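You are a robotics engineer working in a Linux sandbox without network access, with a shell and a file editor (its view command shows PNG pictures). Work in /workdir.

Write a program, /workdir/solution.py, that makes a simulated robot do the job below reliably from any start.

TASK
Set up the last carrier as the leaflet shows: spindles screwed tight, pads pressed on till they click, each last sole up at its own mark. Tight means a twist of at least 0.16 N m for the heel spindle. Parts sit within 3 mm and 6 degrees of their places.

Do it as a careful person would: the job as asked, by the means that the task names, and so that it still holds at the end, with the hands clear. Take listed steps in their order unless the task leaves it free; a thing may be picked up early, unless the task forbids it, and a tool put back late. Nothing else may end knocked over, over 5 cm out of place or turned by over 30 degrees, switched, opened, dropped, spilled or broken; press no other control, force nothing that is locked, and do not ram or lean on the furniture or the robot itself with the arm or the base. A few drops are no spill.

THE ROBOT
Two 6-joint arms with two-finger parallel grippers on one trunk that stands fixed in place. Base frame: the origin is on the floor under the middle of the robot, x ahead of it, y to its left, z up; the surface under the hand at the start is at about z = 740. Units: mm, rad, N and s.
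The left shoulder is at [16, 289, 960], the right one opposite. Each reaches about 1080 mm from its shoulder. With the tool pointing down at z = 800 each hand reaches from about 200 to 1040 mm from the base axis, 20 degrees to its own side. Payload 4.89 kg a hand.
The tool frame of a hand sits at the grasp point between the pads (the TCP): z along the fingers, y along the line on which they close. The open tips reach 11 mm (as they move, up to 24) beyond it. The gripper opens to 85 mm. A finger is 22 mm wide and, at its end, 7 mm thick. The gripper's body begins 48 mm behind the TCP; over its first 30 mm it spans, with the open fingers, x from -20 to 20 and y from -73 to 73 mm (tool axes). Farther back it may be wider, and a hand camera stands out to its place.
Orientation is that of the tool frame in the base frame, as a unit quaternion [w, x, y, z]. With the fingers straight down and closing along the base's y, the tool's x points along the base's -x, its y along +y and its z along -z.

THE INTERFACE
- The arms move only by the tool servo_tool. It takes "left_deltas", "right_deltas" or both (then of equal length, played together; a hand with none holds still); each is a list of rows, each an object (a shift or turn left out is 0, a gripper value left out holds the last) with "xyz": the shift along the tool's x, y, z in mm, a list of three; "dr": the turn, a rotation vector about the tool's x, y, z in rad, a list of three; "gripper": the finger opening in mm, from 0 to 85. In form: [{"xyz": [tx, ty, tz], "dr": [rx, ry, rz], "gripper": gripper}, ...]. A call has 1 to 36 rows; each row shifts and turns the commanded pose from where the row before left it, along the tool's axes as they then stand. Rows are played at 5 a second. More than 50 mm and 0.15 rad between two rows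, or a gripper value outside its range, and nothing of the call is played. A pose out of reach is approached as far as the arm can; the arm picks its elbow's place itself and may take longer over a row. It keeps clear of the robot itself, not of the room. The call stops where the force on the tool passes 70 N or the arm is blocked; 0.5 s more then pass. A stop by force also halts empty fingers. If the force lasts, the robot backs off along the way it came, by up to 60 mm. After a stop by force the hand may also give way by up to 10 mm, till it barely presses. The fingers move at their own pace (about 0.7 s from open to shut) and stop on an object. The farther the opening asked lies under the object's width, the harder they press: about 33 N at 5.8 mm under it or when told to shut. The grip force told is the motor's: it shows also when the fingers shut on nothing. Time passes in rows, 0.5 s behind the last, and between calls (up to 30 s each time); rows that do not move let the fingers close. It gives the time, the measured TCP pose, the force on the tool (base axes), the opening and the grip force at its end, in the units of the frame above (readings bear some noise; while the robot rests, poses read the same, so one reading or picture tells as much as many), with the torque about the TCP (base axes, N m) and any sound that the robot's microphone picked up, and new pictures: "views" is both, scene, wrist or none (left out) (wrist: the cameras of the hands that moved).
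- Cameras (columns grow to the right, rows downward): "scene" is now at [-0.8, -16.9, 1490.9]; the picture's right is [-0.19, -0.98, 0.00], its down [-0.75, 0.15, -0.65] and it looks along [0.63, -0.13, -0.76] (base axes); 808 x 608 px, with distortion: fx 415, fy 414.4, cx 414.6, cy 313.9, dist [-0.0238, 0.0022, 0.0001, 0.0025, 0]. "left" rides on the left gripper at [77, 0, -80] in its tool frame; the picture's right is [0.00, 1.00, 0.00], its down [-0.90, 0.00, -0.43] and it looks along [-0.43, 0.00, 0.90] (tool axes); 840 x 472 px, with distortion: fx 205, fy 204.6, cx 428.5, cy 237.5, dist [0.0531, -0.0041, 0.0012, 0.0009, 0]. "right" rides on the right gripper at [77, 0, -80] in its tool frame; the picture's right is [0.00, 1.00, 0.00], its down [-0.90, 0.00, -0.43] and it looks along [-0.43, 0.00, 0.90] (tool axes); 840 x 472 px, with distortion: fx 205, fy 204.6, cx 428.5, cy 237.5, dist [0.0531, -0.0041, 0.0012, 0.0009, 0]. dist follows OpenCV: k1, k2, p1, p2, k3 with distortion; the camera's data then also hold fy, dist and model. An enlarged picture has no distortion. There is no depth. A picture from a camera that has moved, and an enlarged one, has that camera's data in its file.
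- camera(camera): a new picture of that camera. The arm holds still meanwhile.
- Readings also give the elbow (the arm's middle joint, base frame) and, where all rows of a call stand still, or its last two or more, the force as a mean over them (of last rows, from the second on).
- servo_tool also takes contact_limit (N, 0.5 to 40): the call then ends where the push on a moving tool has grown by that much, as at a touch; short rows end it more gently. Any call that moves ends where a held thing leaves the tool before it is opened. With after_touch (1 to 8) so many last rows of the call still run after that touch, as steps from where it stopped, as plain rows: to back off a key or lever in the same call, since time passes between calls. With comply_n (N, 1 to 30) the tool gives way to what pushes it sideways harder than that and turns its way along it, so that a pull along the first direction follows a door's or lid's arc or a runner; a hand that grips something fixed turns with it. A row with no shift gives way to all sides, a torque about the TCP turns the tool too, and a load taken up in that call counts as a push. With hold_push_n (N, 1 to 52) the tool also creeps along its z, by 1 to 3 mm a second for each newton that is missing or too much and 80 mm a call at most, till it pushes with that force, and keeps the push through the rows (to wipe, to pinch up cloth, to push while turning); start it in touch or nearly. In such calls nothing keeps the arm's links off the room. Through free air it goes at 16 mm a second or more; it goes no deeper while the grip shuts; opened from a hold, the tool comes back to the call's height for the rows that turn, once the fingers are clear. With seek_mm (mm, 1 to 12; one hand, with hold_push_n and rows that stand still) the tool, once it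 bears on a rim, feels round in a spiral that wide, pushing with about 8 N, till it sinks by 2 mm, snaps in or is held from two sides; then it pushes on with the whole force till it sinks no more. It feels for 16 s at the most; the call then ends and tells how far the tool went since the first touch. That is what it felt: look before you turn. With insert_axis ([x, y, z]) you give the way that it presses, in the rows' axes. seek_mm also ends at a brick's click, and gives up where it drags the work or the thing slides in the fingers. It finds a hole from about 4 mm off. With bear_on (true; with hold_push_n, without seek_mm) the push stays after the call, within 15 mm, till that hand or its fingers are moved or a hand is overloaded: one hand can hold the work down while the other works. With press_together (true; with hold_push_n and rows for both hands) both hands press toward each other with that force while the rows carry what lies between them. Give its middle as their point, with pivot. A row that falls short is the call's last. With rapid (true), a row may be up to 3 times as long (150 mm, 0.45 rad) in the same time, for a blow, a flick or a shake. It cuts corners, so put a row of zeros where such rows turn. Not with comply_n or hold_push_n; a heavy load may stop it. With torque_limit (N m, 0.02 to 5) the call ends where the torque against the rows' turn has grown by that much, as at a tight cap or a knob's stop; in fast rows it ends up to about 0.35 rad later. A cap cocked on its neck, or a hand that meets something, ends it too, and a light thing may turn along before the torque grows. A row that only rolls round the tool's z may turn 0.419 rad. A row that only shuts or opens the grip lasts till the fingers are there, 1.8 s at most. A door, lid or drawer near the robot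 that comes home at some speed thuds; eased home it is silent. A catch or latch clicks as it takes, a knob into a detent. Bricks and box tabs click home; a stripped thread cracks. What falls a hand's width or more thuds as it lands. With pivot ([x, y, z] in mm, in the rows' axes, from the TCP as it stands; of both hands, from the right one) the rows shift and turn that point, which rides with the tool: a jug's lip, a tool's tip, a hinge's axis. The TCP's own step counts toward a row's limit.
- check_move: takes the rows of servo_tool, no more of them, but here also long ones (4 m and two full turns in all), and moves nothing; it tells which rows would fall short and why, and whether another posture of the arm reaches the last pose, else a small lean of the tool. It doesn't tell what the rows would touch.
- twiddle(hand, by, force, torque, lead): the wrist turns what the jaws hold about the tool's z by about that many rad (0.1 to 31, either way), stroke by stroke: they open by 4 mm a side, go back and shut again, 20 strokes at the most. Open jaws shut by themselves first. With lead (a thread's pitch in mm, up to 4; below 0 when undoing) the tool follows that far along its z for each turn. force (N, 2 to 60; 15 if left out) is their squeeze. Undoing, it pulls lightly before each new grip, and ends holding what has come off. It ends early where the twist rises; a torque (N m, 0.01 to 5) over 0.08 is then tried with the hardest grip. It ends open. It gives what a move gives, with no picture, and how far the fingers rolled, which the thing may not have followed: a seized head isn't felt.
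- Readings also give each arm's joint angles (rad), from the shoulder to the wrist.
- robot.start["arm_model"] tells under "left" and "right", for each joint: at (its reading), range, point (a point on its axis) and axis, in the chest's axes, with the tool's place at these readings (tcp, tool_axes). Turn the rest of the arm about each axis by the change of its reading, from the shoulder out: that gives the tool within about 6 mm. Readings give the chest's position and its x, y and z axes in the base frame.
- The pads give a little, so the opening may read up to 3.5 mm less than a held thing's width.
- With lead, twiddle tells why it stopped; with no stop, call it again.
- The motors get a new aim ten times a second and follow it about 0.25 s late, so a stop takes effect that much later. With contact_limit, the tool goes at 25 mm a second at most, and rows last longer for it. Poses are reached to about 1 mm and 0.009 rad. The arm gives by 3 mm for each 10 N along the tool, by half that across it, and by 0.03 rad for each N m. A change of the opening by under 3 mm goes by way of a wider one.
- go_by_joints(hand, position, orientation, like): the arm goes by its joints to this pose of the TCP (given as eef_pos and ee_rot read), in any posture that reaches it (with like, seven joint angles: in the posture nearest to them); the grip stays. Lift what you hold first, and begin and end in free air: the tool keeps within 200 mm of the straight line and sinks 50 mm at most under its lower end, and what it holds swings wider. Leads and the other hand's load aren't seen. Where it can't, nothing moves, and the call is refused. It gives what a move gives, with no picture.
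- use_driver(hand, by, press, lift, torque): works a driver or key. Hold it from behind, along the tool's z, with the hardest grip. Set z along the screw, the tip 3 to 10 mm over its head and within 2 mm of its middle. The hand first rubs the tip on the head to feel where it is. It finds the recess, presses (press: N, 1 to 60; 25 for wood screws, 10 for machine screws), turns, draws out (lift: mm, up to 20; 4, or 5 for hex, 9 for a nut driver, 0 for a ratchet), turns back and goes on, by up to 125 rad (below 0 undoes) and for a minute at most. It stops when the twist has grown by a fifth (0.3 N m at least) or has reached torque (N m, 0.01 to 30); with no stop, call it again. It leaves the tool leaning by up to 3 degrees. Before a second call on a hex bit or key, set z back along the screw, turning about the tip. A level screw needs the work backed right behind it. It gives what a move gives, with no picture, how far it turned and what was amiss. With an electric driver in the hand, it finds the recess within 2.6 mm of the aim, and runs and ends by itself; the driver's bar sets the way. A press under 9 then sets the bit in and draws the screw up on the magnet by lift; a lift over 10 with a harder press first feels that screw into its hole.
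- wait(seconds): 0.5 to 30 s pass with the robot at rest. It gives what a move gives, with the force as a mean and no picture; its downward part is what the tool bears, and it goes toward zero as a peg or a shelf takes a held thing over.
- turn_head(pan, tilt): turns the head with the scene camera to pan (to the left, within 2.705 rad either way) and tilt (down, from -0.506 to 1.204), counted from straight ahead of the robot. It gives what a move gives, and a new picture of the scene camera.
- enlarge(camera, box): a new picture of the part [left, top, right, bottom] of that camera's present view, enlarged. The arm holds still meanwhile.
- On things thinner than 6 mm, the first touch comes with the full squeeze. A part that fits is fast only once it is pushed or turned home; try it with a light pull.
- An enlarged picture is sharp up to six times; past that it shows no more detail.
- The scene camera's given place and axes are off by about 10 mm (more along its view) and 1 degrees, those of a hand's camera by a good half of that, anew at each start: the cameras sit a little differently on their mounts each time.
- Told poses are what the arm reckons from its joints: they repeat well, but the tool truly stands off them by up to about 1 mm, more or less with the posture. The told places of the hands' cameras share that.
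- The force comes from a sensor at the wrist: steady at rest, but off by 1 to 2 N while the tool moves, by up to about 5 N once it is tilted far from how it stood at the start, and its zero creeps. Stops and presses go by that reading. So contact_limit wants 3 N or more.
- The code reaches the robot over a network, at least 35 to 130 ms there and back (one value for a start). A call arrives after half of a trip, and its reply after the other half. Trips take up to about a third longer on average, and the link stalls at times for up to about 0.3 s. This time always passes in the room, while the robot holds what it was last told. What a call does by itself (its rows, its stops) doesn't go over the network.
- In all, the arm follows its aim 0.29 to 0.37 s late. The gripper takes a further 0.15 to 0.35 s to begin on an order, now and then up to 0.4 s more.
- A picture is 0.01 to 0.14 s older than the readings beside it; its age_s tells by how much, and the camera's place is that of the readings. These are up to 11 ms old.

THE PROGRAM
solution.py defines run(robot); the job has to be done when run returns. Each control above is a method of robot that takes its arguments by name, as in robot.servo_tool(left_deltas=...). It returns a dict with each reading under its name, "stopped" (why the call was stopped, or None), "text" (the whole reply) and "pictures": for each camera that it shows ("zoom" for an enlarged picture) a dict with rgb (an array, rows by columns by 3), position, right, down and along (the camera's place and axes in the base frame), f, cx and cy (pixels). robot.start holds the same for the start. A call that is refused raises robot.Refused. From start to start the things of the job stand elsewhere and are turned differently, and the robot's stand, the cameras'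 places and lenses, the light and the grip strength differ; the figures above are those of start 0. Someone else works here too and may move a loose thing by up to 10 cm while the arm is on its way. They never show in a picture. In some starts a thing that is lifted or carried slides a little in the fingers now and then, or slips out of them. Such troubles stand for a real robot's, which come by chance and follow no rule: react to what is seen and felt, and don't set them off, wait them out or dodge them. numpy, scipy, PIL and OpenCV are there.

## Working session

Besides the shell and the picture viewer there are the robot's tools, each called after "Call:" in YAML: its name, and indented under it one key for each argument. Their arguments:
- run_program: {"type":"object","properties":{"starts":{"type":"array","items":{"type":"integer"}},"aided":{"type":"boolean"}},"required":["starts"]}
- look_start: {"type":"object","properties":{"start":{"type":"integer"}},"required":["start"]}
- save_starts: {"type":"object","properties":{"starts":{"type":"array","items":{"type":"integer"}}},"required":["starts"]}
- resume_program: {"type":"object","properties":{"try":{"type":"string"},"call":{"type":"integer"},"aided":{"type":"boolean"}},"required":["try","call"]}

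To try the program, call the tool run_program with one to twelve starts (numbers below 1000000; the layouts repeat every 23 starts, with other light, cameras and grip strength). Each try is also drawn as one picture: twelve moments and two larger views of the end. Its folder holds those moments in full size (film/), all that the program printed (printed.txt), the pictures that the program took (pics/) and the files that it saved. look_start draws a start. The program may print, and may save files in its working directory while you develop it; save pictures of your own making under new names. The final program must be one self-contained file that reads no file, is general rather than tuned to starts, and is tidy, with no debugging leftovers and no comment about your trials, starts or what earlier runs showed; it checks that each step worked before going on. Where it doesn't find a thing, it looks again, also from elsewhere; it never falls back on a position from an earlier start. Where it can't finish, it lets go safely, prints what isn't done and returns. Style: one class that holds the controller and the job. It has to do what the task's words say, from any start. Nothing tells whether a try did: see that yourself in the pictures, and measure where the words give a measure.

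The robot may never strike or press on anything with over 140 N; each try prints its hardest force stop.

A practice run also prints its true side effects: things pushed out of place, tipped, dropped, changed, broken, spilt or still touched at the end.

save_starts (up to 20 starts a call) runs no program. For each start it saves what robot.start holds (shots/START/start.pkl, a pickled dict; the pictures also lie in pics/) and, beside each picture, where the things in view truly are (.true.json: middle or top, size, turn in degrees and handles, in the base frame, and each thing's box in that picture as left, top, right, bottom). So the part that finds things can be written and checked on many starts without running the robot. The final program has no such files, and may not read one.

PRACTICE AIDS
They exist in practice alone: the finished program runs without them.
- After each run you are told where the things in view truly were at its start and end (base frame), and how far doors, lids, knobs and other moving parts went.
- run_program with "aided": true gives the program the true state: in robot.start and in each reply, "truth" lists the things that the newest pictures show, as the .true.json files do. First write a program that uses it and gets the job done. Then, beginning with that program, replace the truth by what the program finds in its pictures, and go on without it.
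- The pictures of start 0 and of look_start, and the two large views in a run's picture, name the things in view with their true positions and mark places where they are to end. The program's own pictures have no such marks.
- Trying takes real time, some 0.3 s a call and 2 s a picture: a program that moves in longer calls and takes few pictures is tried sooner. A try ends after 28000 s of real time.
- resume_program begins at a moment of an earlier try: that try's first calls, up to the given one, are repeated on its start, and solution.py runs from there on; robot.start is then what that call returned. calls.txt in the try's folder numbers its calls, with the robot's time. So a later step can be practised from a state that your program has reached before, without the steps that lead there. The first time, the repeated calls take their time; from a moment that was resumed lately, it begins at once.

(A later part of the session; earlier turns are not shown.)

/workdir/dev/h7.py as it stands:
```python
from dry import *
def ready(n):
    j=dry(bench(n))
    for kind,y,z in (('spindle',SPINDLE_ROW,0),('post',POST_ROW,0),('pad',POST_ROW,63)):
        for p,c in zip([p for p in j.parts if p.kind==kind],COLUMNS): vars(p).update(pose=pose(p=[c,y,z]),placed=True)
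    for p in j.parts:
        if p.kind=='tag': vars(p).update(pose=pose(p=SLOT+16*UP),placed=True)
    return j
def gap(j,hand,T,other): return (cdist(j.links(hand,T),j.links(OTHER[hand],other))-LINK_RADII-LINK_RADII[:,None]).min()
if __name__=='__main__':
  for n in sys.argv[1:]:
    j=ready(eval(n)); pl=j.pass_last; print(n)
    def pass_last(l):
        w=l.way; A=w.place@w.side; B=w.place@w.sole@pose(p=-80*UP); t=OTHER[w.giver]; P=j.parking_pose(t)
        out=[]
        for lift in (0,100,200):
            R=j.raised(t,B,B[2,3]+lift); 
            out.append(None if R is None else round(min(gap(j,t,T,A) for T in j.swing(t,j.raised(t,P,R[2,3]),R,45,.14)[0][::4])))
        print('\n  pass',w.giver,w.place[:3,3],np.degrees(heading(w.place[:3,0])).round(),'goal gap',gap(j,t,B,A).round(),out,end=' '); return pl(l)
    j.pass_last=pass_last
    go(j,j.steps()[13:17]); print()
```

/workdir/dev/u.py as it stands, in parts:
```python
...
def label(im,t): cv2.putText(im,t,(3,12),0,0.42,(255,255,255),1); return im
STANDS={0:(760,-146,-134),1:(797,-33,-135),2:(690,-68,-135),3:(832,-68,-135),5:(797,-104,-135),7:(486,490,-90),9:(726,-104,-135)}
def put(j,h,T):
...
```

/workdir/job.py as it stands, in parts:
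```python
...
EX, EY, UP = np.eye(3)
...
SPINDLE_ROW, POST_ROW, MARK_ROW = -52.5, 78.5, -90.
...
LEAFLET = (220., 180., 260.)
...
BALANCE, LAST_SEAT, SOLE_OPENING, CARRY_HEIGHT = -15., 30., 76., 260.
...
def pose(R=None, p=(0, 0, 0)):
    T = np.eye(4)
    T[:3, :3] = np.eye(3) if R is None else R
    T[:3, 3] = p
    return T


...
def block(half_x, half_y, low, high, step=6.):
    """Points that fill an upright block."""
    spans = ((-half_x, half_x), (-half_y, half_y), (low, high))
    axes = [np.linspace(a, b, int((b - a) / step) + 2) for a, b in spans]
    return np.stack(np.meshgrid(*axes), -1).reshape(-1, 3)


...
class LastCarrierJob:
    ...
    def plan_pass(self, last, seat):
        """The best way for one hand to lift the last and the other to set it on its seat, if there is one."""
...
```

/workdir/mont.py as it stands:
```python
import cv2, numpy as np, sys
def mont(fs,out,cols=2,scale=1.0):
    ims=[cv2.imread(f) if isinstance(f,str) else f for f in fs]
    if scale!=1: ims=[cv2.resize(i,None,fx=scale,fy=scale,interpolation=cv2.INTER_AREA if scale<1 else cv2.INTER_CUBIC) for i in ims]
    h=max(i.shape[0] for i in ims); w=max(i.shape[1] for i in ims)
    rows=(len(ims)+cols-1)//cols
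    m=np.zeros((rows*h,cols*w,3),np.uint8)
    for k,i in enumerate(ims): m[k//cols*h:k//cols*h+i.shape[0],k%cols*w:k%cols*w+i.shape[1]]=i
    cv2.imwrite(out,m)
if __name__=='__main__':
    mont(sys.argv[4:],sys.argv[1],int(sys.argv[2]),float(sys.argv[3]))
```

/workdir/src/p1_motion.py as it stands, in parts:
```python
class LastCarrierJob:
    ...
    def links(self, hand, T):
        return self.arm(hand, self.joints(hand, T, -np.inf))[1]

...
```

View /tmp/a.png

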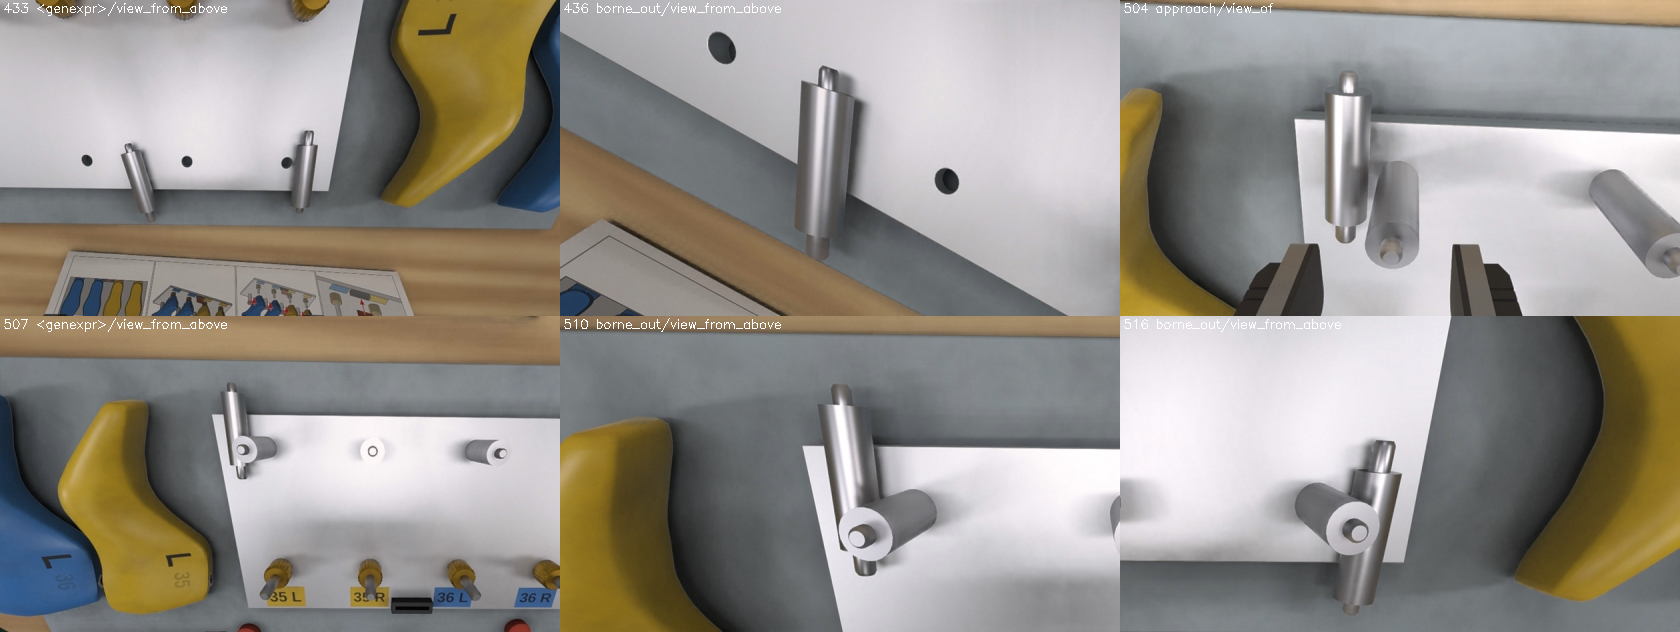

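```bash
cd /workdir && ./lg 031_start15 512 530 | cut -c1-200 | head -16; ./lg 031_start15 579 660 '!INFEAS|sight|fit|look' | cut -c1-130 | awk 'NR%2' | head -30; grep -c INFEASIBLE runs/0{24,27,31}*/log.txt | sed 's/runs.//; s/.log.txt//' | tr '\n' ' '; grep -l "meet the other arm" runs/0{19,21,24,25,26,27,31}*/log.txt; grep -c "leant on" runs/0{24,27,31}*/log.txt | sed 's/runs.//; s/.log.txt//' | tr '\n' ' '; cd dev; sed -i 's/^STANDS={/STANDS={13:(536,490,-90),15:(536,540,-90),16:(761,-139,-135),4:(765,-68,-135),/' u.py; python3 h7.py 15 13 | tr -d '\n' | sed 's/ goal gap / /g; s/  */ /g' | fold -w 200
```

```text
513 travel/move l 17 [-350.6 -441.9 357.3] F [0.3 -0.5 -0.5] w 85.3 0.0
515 travel/move r 32 [155.5 -9.9 153.4] F [2 -0.2 0.1] w 85.3 0.1
516 look right inspect/view_of
 fit relocate spindle 0.66 [156.58 -52.77 0] moved [0.39 0.76 0] [0 0 0]
518 travel/move r 32 [1184.8 -63.6 360.1] F [0.4 -1.1 -0.7] w 85.3 0.1
520 travel/move l 25 [296.8 23.6 120.1] F [0.4 -0.2 -0.4] w 85.3 0.0
521 look left approach/view_of
 fit settle_last last 0.97 [280.82 3.84 19.2] moved [0.27 -0.6 -0.41] [0.01 0 0.01]
522 approach/move l 6 [298.1 21.9 73.5] F [0 -0.4 -0.3] w 85.3 0.0
523 pick/feel l 10 {7} [297.9 22.3 25.4] F [0.1 -0.4 -0.5] w 85.3 0.1
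524 pick/move l 3 [297.8 22.3 25.2] F [0.2 -0.4 0.1] w 85.3 0.1
525 take/fingers l 2 [297.1 21.9 26.4] F [-1.4 0.1 1.4] w 58.5 21.7
526 rise/move l 9 [298.0 21.3 75.9] F [0.3 -0.6 -5.9] w 58.5 21.8
528 travel/move l 15 [329.5 -23.0 234.1] F [-0.4 -2.7 -3.2] w 58.5 21.4
529 INFEASIBLE right 23 [330 -102.8 311.04]
530 INFEASIBLE right 24 [330 -102.8 311.04]
579 free_hands/fingers l 2 [327.3 -22.8 234.0] F [-0.8 -3 -4.4] w 58.0 22.2
583 travel/move l 15 [297.0 21.8 158.5] F [0.1 0.1 -5.9] w 58.0 21.7
585 lay_down/feel l 16 {5} [296.9 22.4 26.8] F [0.2 -0.7 -5.2] w 58.0 21.9 TOUCH15 
587 rise/move l 4 [296.4 21.4 86.8] F [0.3 -0.9 -0.7] w 85.3 0.1
592 travel/move l 17 [-351.0 -442.2 357.7] F [0.2 -0.8 -0.5] w 85.3 0.1
597 travel/move r 32 [1185.5 -62.9 356.9] F [0.3 -1 -1] w 85.3 0.0
601 approach/move l 6 [296.4 22.1 74.2] F [0.1 -0.8 -0.2] w 85.3 0.1
603 pick/move l 3 [296.4 20.8 25.1] F [0 -0.5 -0.4] w 85.3 0.0
605 rise/move l 9 [296.6 21.4 75.5] F [0.3 -0.9 -5.8] w 58.5 21.6
628 travel/move r 25 [333.6 -100.2 313.4] F [1.7 0.2 0.5] w 75.9 0.0 right hand out of reach, approached as far as the arm can: ro
TROUBLE Traceback (most recent call last):
633 take_stock/free_hands r 16 {15} [334.2 -102.2 316.4] F [2 -0.2 -0.2] w 85.3 0.0 right hand out of reach, approached as far as 
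636 travel/move r 25 [1183.9 -67.5 363.3] F [0.2 -0.7 -0.6] w 85.3 0.0
640 travel/move r 25 [332.1 -100 310.3] F [1.9 -0.2 0.2] w 75.9 0.1
TROUBLE Traceback (most recent call last):
645 withdraw/free_hands r 16 {15} [332.6 -100.5 310.9] F [2.3 0.3 0] w 85.3 0.1 right hand out of reach, approached as far as the 
648 travel/move r 25 [1184.2 -65.8 359.4] F [0.2 -0.6 -0.7] w 85.3 0.0
651 lay_down/feel l 20 {5} [294.0 20.6 62.3] F [0 -1 -5.5] w 58.5 21.7
653 let_go/fingers l 2 [295.5 21.1 26.9] F [0.3 -0.2 -1.3] w 84.8 0.0
656 travel/move l 26 [-349.1 -444.5 356.0] F [0.3 -0.9 -0.6] w 84.8 0.0
024_start23:0 024_start25:0 024_start26:0 024_start27:0 024_start28:0 024_start29:0 024_start30:1 024_start32:0 024_start33:0 024_start34:0 027_start24:0 027_start26:0 027_start28:0 027_start33:0 027_start49:0 031_start12:0 031_start13:0 031_start14:0 031_start15:40 031_start16:0 031_start17:0 runs/031_start15/log.txt
024_start23:0 024_start25:0 024_start26:0 024_start27:0 024_start28:0 024_start29:0 024_start30:0 024_start32:0 024_start33:0 024_start34:0 027_start24:2 027_start26:0 027_start28:2 027_start33:0 027_start49:0 031_start12:0 031_start13:0 031_start14:0 031_start15:0 031_start16:0 031_start17:0 15l0.2 pass left [330. -40. 215.] 90.0 -21.0 [-21, -18, 25] >r0.4 r0.4 pass right [330. -40. 215.] -120.0 128.0 [108, 108, 108] >l0.1 l0.2>l0.2 r0.4 pass right [330. -40. 215.] 0.0 106.0 [75, 75, 75] 
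>l0.1 l0.2>l0.2 r0.4 pass right [330. -40. 215.] 0.0 106.0 [75, 75, 75] >l0.1 13r0.4 pass right [330. -40. 215.] -150.0 93.0 [23, 23, 23] >l0.1 r0.4 pass right [330. -40. 215.] -150.0 93.0 [23, 23, 23
] >l0.1 l0.2>l0.2 r0.4 pass right [330. -40. 215.] 0.0 128.0 [118, 118, 118] >l0.1 l0.2>l0.2 r0.4 pass right [330. -40. 215.] 0.0 128.0 [118, 118, 118] >l0.1 
```

```bash
cd /workdir && grep "leant on" runs/0*/log.txt | sed 's/runs.//; s/.log.txt//' | cut -c1-230 | sed 's/ M \[[^]]*\]//' ; cd dev; cat > h10.py <<'E'
from h7 import *
for n in (1,5,2,3,9,0,4,16):
    j=ready(n); last=[p for p in j.parts if p.kind=='last' and p.column==-52][0]
    R = np.array([EY, EX, -UP]).T; seat = pose(p=[last.column,SPINDLE_ROW,0])@pose(R, LAST_SEAT * UP - R @ last.thimble)
    w=j.plan_pass(last,seat); A=w.place@w.side; B=A@pose(p=-90*UP)
    leaf=block(LEAFLET[0], 0, 0, LEAFLET[2], 6); leaf[:, 1] = LEAFLET[1] + 0.3 * leaf[:, 2]
    c=j.links(w.giver,B); d=cdist(c,leaf).min(1); i=d.argmin()
    print(n,B[:3,3],'min dist',d.min().round(),c[i],'link',i%6, c.reshape(8,6,3)[0,3:].round().tolist())
E
python3 h10.py
```

```text
019_start1: 1166.8 479 bring_last/pass_last/move r 9  [331.02  61.49 235.04] F [2.5 0.9 2.6] w 70.4 0.1 the right wrist leant on something, up to 6 N
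019_start1: 1168.3 480 bring_last/pass_last/fingers r 2  [331.02  61.63 235.04] F [2.7 0.3 2.4] w 85.1 0.1 the right wrist leant on something, up to 4 N
021_start1: 1261.3 596 bring_last/pass_last/move r 8  [331.79  60.99 234.52] F [2.4 0.7 1.7] w 69.9 0.1 the right wrist leant on something, up to 5 N
021_start1: 1262.8 597 bring_last/pass_last/fingers r 2  [331.86  61.06 234.22] F [2.2 0.7 1.6] w 85.1 0.2 the right wrist leant on something, up to 4 N
022_start5:  566.6 311 bring_last/pass_last/move r 8  [331.47  61.66 234.81] F [ 2.4 -0.5  2. ] w 70.4 0.1 the right wrist leant on something, up to 4 N
022_start5:  568.3 312 bring_last/pass_last/fingers r 2  [331.54  61.74 234.61] F [ 2.3 -1.   1.7] w 85.3 0.0 the right wrist leant on something, up to 4 N
027_start24: 1093.4 538 bring_last/pass_last/move r 8  [333.31  62.92 236.04] F [ 1.7 -1.3 -0.6] w 70.0 0.2 the right wrist leant on something, up to 5 N
027_start24: 1095.0 539 bring_last/pass_last/fingers r 2  [333.31  62.92 234.74] F [ 1.7 -1.7 -0.9] w 85.0 0.0 the right wrist leant on something, up to 5 N
027_start28: 1108.9 559 bring_last/pass_last/move r 8  [332.35  62.16 234.98] F [-2.1 -0.2 -2.7] w 69.9 0.0 the right wrist leant on something, up to 5 N
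027_start28: 1110.7 560 bring_last/pass_last/fingers r 2  [331.71  63.22 234.58] F [-2.  -0.3 -2.5] w 84.8 0.1 the right wrist leant on something, up to 4 N
1 [332.21  61.78 235.  ] min dist 88.0 [307.02 264.51 235.  ] link 5 [[417.0, 372.0, 335.0], [302.0, 302.0, 335.0], [302.0, 302.0, 235.0]]
5 [332.21  61.78 235.  ] min dist 88.0 [307.02 264.51 235.  ] link 5 [[423.0, 361.0, 335.0], [302.0, 302.0, 335.0], [302.0, 302.0, 235.0]]
2 [332.21  61.78 235.  ] min dist 88.0 [307.02 264.51 235.  ] link 5 [[423.0, 361.0, 335.0], [302.0, 302.0, 335.0], [302.0, 302.0, 235.0]]
3 [332.21  61.78 235.  ] min dist 88.0 [307.02 264.51 235.  ] link 5 [[419.0, 368.0, 335.0], [302.0, 302.0, 335.0], [302.0, 302.0, 235.0]]
9 [332.21  61.78 235.  ] min dist 88.0 [307.02 264.51 235.  ] link 5 [[425.0, 357.0, 335.0], [302.0, 302.0, 335.0], [302.0, 302.0, 235.0]]
0 [338.27  51.27 263.63] min dist 121.0 [318.79 244.12 328.15] link 5 [[452.0, 297.0, 435.0], [327.0, 249.0, 435.0], [315.0, 280.0, 340.0]]
4 [332.21  61.78 235.  ] min dist 88.0 [307.02 264.51 235.  ] link 5 [[421.0, 365.0, 335.0], [302.0, 302.0, 335.0], [302.0, 302.0, 235.0]]
16 [332.21  61.78 235.  ] min dist 88.0 [307.02 264.51 235.  ] link 5 [[426.0, 353.0, 335.0], [302.0, 302.0, 335.0], [302.0, 302.0, 235.0]]
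```

View /workdir/runs/031_start15/film.png

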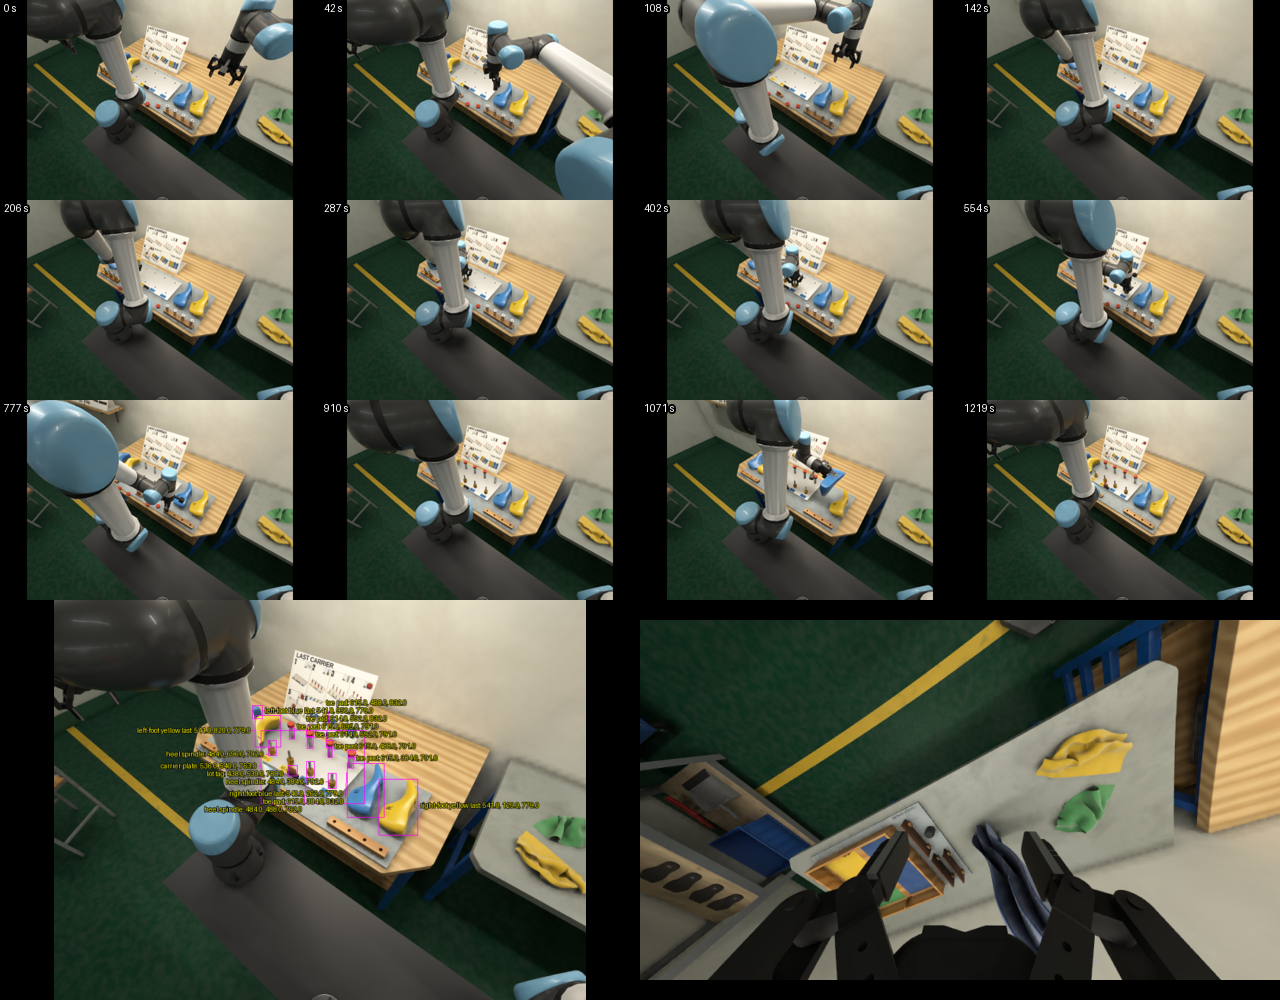

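```bash
cd /workdir && wc -l src/* && cat build.sh && cat src/p0_head.py
```

```text
   327 src/p0_head.py
   302 src/p1_motion.py
   159 src/p2_vision.py
   119 src/p3_fit.py
   228 src/p4_survey.py
   585 src/p5_parts.py
   339 src/p6_lasts.py
    97 src/p7_job.py
     3 src/p9_end.py
  2159 total
#!/bin/bash
cd /workdir; cat src/p*.py > job.py
if [ -n "$1" ]; then cat job.py dev/wrap.py "$@" > solution.py; else cp job.py solution.py; fi
python3 -m py_compile solution.py && wc -l solution.py
"""Sets up the last carrier: spindles, posts, pads, lot tag and lasts, in the leaflet's order.

Lengths are in mm, angles in rad, poses are 4 x 4 matrices. The work frame is the plate as it
was first found: x along the row of marks, y from the spindles to the posts, z up from its top.
"""
import itertools
from functools import partial
from types import SimpleNamespace as Record

import cv2
import numpy as np
from scipy.interpolate import CubicSpline, PchipInterpolator
from scipy.optimize import least_squares
from scipy.spatial import KDTree
from scipy.spatial.distance import cdist
from scipy.spatial.transform import Rotation

EX, EY, UP = np.eye(3)
HANDS = ('left', 'right')
OTHER = {'left': 'right', 'right': 'left'}
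SIDE = {'left': 1, 'right': -1}
STILL = {'xyz': [0, 0, 0]}

# The right arm; the left one is its mirror image.
ARM_ROOT = np.array([60., -420., 960.])
UPPER_ARM, FOREARM, ARM_OFFSET, WRIST, HAND = 425., 392., 134., 100., 242.
TOOL_AT_ZERO = np.array([[-1., 0, 0], [0, 0, 1], [0, 1, 0]])
JOINT_LOW = np.array([-2.8, -1.5, 0.12, -1.05, 0.3, -3.0])
JOINT_HIGH = np.array([2.8, 1.8, 2.68, 4.6, 2.85, 3.0])
LINK_RADII = np.tile([95., 95., 85., 80., 80., 60.], 8)

# The carrier.
PLATE_LEVEL = 761.
PLATE_HALF = np.array([205., 107.5])
MAT, TABLE = -12., -21.
MAT_EDGES = np.array([[-470., -222.], [470., 130.]])
BENCH = np.array([[-520., -270.], [520., 170.]])
TABLE_TOP = np.array([[-560., -280.], [560., 280.]])
COLUMNS = (-156., -52., 52., 156.)
SPINDLE_ROW, POST_ROW, MARK_ROW = -52.5, 78.5, -90.
HOLES = np.array([[x, y, 0.] for y in (SPINDLE_ROW, POST_ROW) for x in COLUMNS])
SLOT, SLOT_TOP = np.array([0., -99.1, 0.]), 16.
RACK_TOP, HOLDER_TOP = 8., 2.
LEAFLET = (220., 180., 260.)

# Colours as hue, its range and the least saturation.
TINTS = {'red': (3, 10, 0.42), 'orange': (19, 5, 0.55), 'yellow': (51, 11.5, 0.3), 'blue': (213, 16, 0.23)}

# The small parts. profile: (radius, height) over the seat; share: the least part of its picture that
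# has its colour; stub: radius and length under the seat; depth: how far it goes in; stored: the
# seat's height at the start; pinch: the height at which it is gripped, and how far beyond the TCP;
# rim: how far beside its opening it stands firm; push: the force that sets it in.
KINDS = {
    'spindle': Record(profile=[(12.3, 0), (14, 2), (14, 26), (12.3, 28), (5.4, 28), (5.4, 69), (3.7, 72)],
                      colour='yellow', share=0.12, stub=(5., 10.), depth=10., stored=RACK_TOP,
                      pinch=(16., 14.), width=28., opening=42., rim=7., push=9.),
    'post': Record(profile=[(10, 0), (10, 63), (4, 63), (4, 69.5), (2.7, 71)],
                   colour=None, stub=(5., 11.), depth=11., stored=RACK_TOP,
                   pinch=(36., 8.), width=20., opening=36., rim=7., push=9.),
    'pad': Record(profile=[(15, 0), (15, 11.8), (10, 14.2), (4, 15.8)],
                  colour='red', share=0.7, stub=(15., 0.), depth=8., stored=MAT,
                  pinch=(8., 18.), width=30., opening=44., push=10.),
    'tag': Record(profile=[(1, 0), (1, 34)], section=(20, 2),
                  colour='orange', share=0.35, stub=(1., 12.), depth=12., stored=HOLDER_TOP,
                  pinch=(22., 12.), width=4., opening=22., rim=4.5, push=4.),
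    'hole': Record(profile=[(5.4, -0.1), (5.4, 0)], colour=None),
    'plate': Record(profile=[(1, -0.1), (1, 0)], section=PLATE_HALF, colour=None),
    'slot': Record(profile=[(1, 0), (1, SLOT_TOP)], section=(25, 7), colour=None)}
LEANS = (0, 0.12, -0.12, 0.25, -0.25, 0.4, -0.4, 0.55, -0.55, 0.7, -0.7, 0.85, -0.85, 1.)
AROUND = np.arange(24) * np.pi / 12
PITCH = 1.5
UPRIGHT, RIGID = (3, 3, 0.01, 0.001, 0.001, 0.001), (0.1, 0.1, 0.1, 0.001, 0.001, 0.001)

# Sections of the larger right last, x from heel to toe and z from sole to thimble: x, z of sole
# and crest, y of sole and crest, and the half widths at the shares of the height in LAST_LEVELS.
LAST_LEVELS = np.array([0, .1, .28, .5, .72, .9, 1])
LAST_SECTIONS = np.array([
    [-114.5, -26.5, -14.4, -1.4, -1.8, 3.8, 5.2, 7.4, 6.3, 2.4, 1.0, 0.3],
    [-112.5, -35.9, -2.8, -1.7, -1.9, 7.5, 9.1, 11.5, 11.1, 8.0, 4.3, 0.3],
    [-107.5, -46.1, 15.4, -1.4, -1.9, 14.1, 17.0, 19.2, 17.8, 12.9, 7.0, 0.3],
    [-98.5, -48.1, 36.5, -0.5, -1.6, 21.7, 24.1, 23.0, 19.0, 14.0, 8.7, 4.7],
    [-84.5, -48.7, 44.9, -0.3, -1.7, 24.7, 27.4, 26.9, 20.7, 14.9, 11.4, 8.5],
    [-66.5, -46.9, 48.6, -0.1, -0.9, 25.8, 28.4, 28.4, 23.2, 16.7, 12.0, 9.6],
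    [-48.5, -43.7, 50.2, 0.0, 0.6, 25.8, 28.4, 28.8, 24.2, 18.0, 13.2, 10.0],
    [-30.5, -41.3, 48.9, 0.1, 2.3, 26.3, 29.4, 29.5, 25.0, 18.5, 13.9, 9.8],
    [-12.5, -42.2, 35.8, 0.1, 3.6, 28.1, 31.6, 31.4, 27.6, 19.4, 13.1, 9.5],
    [5.5, -45.1, 16.1, 0.0, 4.3, 32.8, 35.7, 35.9, 31.4, 22.2, 15.2, 9.5],
    [23.5, -48.1, 1.9, -0.1, 4.1, 37.3, 39.5, 40.2, 36.1, 27.2, 18.8, 12.1],
    [41.5, -46.1, -3.2, 0.4, 4.8, 38.6, 41.8, 41.3, 39.0, 32.1, 24.2, 15.8],
    [61.5, -37.1, -3.5, 2.3, 6.4, 37.0, 39.1, 39.0, 37.1, 33.1, 27.4, 20.6],
    [81.5, -24.7, -0.1, 4.5, 8.0, 33.3, 34.7, 34.8, 33.4, 31.2, 28.4, 23.5],
    [99.5, -13.5, 5.1, 6.5, 9.0, 29.4, 30.7, 30.5, 29.5, 27.9, 26.5, 23.7],
    [110.5, -4.3, 6.9, 7.9, 9.5, 27.2, 27.2, 26.7, 25.9, 24.8, 22.9, 20.8],
    [114.5, 0.2, 3.1, 8.5, 9.7, 19.9, 19.9, 19.9, 19.5, 18.8, 18.0, 17.4]])
LAST_SCALE = {'blue': np.ones(3), 'yellow': np.array([223 / 229, 84 / 85, 1])}
THIMBLE, HEEL = np.array([-71., 0.6, 49.]), np.array([-93., 0., -48.3])
BALANCE, LAST_SEAT, SOLE_OPENING, CARRY_HEIGHT = -15., 30., 76., 260.
LYING_HEIGHT, LYING_ROLL = 30.4, 1.78
PITCH_BY_ROLL = (0, 0.85, LYING_ROLL, 2.3, np.pi), (0, 0.09, 0.112, -0.1, -0.29)
FIRM_LEANS, FAR_LEANS = (0, 0.2, 0.35, -0.3), (0.5, 0.6, 0.7, -0.5)
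AWKWARD = 'cannot be set in as it is held'
LAST_SPOTS = tuple(itertools.product((-410, -370, -330, -290, 290, 330, 370, 410), (-40, 10)))


def unit(v):
    return np.asarray(v, float) / np.linalg.norm(v)


def rot(v):
    return cv2.Rodrigues(np.array(v, float))[0]


def rotvec(R):
    return Rotation.from_matrix(R[:3, :3]).as_rotvec()


def pose(R=None, p=(0, 0, 0)):
    T = np.eye(4)
    T[:3, :3] = np.eye(3) if R is None else R
    T[:3, 3] = p
    return T


def twist(x):
    """The pose that shifts by x[:3] and turns by the rotation vector x[3:]."""
    return pose(rot(x[3:6]), x[:3])


def inv(T):
    return pose(T[:3, :3].T, -T[:3, :3].T @ T[:3, 3])


def apply(T, points):
    return np.asarray(points, float) @ T[:3, :3].T + T[:3, 3]


def shifted(T, by):
    return pose(T[:3, :3], T[:3, 3] + by)


def turned(T, by, about):
    """The pose turned by a rotation vector about a point."""
    return pose(rot(by), about) @ pose(p=-np.asarray(about)) @ T


def heading(v):
    return np.arctan2(v[1], v[0])


def level(angle):
    return np.array([np.cos(angle), np.sin(angle), 0.])


def downward(p, yaw, lean=0.):
    """A tool pointing down whose camera looks toward yaw; lean tips the fingers that way."""
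    return pose(rot(yaw * UP) @ rot((np.pi - lean) * EY), p)


def tilt(T):
    """The tool's angle from pointing straight down."""
    return np.arccos(np.clip(-T[2, 2], -1, 1))


def finger_reach(opening):
    """How far the finger tips stand beyond the TCP."""
    return min(24., np.sqrt(57 ** 2 - max(0, opening / 2 - 5) ** 2) - 32)


def hand_boxes(opening):
    """The hand as boxes (low corner, high corner) in the tool frame."""
    g, e = opening / 2, finger_reach(opening)
    finger = np.array([[[-11, g, e - 8], [11, g + 8, e]], [[-12, g, e - 38], [12, g + 15, e - 8]],
                       [[-20, g + 4, -48], [20, g + 36, e - 38]],
                       [[-20, g / 2 + 6, -48], [20, g + 6, e / 2 - 46]]])
    body = [[[-20, -73, -78], [20, 73, -48]], [[-58, -45, -120], [40, 45, -74]],
            [[-50, -50, -300], [50, 50, -120]], [[38, -18, -112], [97, 18, -62]]]
    return np.concatenate([finger, np.sort(finger * [1, -1, 1], axis=1), body])


def corners(boxes):
    picks = np.array(list(itertools.product((0, 1), repeat=3)))
    return np.asarray(boxes, float)[:, picks, [0, 1, 2]].reshape(-1, 3)


def outside(points, low, high):
    """How far points lie beyond a rectangle in x or y; below 0 inside it."""
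    points = np.asarray(points)[..., :2]
    return np.maximum(low - points, points - high).max(-1)


def cheapest(options):
    return min(options, key=lambda option: option[0], default=(np.inf, None, None, None))


def block(half_x, half_y, low, high, step=6.):
    """Points that fill an upright block."""
    spans = ((-half_x, half_x), (-half_y, half_y), (low, high))
    axes = [np.linspace(a, b, int((b - a) / step) + 2) for a, b in spans]
    return np.stack(np.meshgrid(*axes), -1).reshape(-1, 3)


def filled(boxes, step):
    return np.concatenate([block(*(high - low)[:2] / 2, low[2], high[2], step) + (low + high) * [0.5, 0.5, 0]
                           for low, high in boxes])


def lathe(profile, section=None):
    """Rings of points on a turned part, or on a block with these half sizes."""
    if section is None:
        loop = np.array([level(angle)[:2] for angle in np.arange(48) * np.pi / 24])
    else:
        turns = np.array([[1, -1], [1, 1], [-1, 1], [-1, -1], [1, -1]]) * section
        loop = np.concatenate([np.linspace(a, b, int(np.abs(b - a).max() / 3) + 1, endpoint=False)
                               for a, b in zip(turns, turns[1:])])
    steps = [np.linspace(a, b, int(np.abs(np.subtract(b, a)).max() / 4) + 1, endpoint=False)
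             for a, b in zip(profile, profile[1:])]
    return np.array([np.c_[r * loop, np.full(len(loop), z)] for r, z in np.vstack(steps + [profile[-1]])])


def last_rings(scale):
    """Rings of points on a last, from heel to toe."""
    count, levels = len(LAST_SECTIONS), len(LAST_LEVELS)
    along = np.linspace(0, count - 1, 4 * count - 3)
    x = PchipInterpolator(np.arange(count), LAST_SECTIONS[:, 0])(along)[:, None]
    table = CubicSpline(np.arange(count), LAST_SECTIONS[:, 1:], bc_type='natural')(along)
    spread = CubicSpline(np.arange(levels), np.eye(levels), bc_type='natural')(np.arange(2 * levels - 1) / 2)
    share = spread @ LAST_LEVELS
    z = table[:, :1] + (table[:, 1:2] - table[:, :1]) * share
    y = table[:, 2:3] + (table[:, 3:4] - table[:, 2:3]) * share
    one, two = (np.stack([x + 0 * z, y + s * table[:, 4:] @ spread.T, z], -1) for s in (1, -1))
    crest = np.linspace(one[:, -1], two[:, -1], 5, axis=1)[:, 1:-1]
    sole = np.linspace(two[:, 0], one[:, 0], 10, axis=1)[:, 1:-1]
    return np.concatenate([one, crest, two[:, ::-1], sole], 1) * scale


def edges_of(rings):
    """The edges of the surface through the rings, each with the normals of its two faces."""
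    caps = [np.broadcast_to(ring.mean(0), (1,) + ring.shape) for ring in (rings[0], rings[-1])]
    here = np.concatenate([caps[0], rings, caps[1]])
    ahead = np.roll(here, -1, 1)
    normals = np.cross(ahead[:-1] - here[1:], ahead[1:] - here[:-1])
    normals *= np.sign((normals * (here[1:] - rings.mean((0, 1)))).sum())
    normals /= np.linalg.norm(normals, axis=2, keepdims=True)
    around = here[1:-1], ahead[1:-1], normals[:-1], normals[1:], here[2:]
    along = here[:-1], here[1:], np.roll(normals, 1, 1), normals, ahead[1:]
    a, b, one, two, beyond = (np.concatenate([x, y]).reshape(-1, 3) for x, y in zip(around, along))
    sharp = (one * two).sum(1) < np.where(np.maximum(one[:, 2], two[:, 2]) > 0.999, 0.9, 0.5)
    keep = ~sharp | ((one * (beyond - a)).sum(1) < 0)
    return Record(at=(a + b)[keep] / 2, run=(b - a)[keep], one=one[keep], two=two[keep], sharp=sharp[keep])


def new_part(kind, T, colour=None, foot=None):
    if kind == 'last':
        size = LAST_SCALE[colour] * [1, 1 if foot == 'R' else -1, 1]
        rings = last_rings(size)
        part = Record(colour=colour, share=0.45, foot=foot, thimble=THIMBLE * size,
                      stub=(0., 0.), depth=42., width=56., opening=85., misses=0, rebuffs=0)
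    else:
        part = Record(**vars(KINDS[kind]))
        rings = lathe(part.profile, getattr(part, 'section', None))
    radius, length = getattr(part, 'stub', (0, 0))
    stub = [lathe([(radius, -length), (radius, 0)], getattr(part, 'section', None))] if length else []
    whole = np.concatenate([piece[:-1] if kind == 'tag' else piece for piece in stub] + [rings])
    vars(part).update(kind=kind, pose=T, rings=whole, edges=edges_of(rings), bare=edges_of(whole),
                      middle=(rings.min((0, 1)) + rings.max((0, 1))) / 2, placed=False, lost=False, source=None)
    return part


def skin(part, T):
    return apply(T, part.rings.reshape(-1, 3))


def moved(part, T):
    """A copy of the part at another pose."""
    return Record(**{**vars(part), 'pose': T})


def fallen(part):
    return part.kind != 'last' and abs(part.pose[2, 2]) < 0.6


def rolled(last, p, yaw, roll):
    """A last on the mat with its toe toward yaw, rolled by that much from standing on its sole."""
    R = rot(yaw * UP) @ rot(-np.interp(abs(roll), *PITCH_BY_ROLL) * EY) @ rot(roll * EX)
    return pose(R, [p[0], p[1], MAT - (last.rings @ R[2]).min()])


def project(view, points):
    local = apply(inv(view.pose), points)
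    return view.centre + view.f * local[..., :2] / np.maximum(local[..., 2:], 1.)


def on_plane(view, pixels, z):
    """Where the rays through these pixels meet the height z."""
    flat = (np.asarray(pixels, float) - view.centre) / view.f
    rays = np.concatenate([flat, np.ones_like(flat[..., :1])], -1) @ view.pose[:3, :3].T
    return view.pose[:3, 3] + rays * (z - view.pose[2, 3]) / np.minimum(rays[..., 2:], -1e-3)


def sample(image, pixels):
    """The image at a grid of pixels; NaN outside it."""
    pixels = np.clip(pixels, -10, 9999).astype(np.float32)
    return cv2.remap(image, pixels[..., 0], pixels[..., 1], cv2.INTER_LINEAR, borderValue=(np.nan,) * 3)


def tint(rgb, colour):
    """How surely each pixel has that colour, from 0 to 1."""
    hue, spread, least = TINTS[colour]
    hsv = cv2.cvtColor(np.nan_to_num(rgb).astype(np.float32).reshape(-1, 1, 3), cv2.COLOR_RGB2HSV)
    h, s, v = np.moveaxis(hsv.reshape(rgb.shape), -1, 0)
    fits = np.minimum((spread - np.abs((h - hue + 180) % 360 - 180)) / 4, (s - least) / 0.12)
    return np.clip(np.minimum(fits, (v - 25) / 15) + 0.5, 0, 1)


def grid(low, high, step, z=0.):
    x, y = np.meshgrid(np.arange(low[0], high[0] + 1e-6, step), np.arange(low[1], high[1] + 1e-6, step))
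    return np.stack([x, y, np.full_like(x, z, float)], -1)


def blobs(mask, least=1):
    """The connected parts of a mask, the largest first."""
    count, labels, stats, centres = cv2.connectedComponentsWithStats(mask.astype(np.uint8))
    found = [Record(index=i, labels=labels, area=stats[i, 4], box=stats[i, :4], centre=centres[i])
             for i in range(1, count) if stats[i, 4] >= least]
    return sorted(found, key=lambda blob: -blob.area)
```

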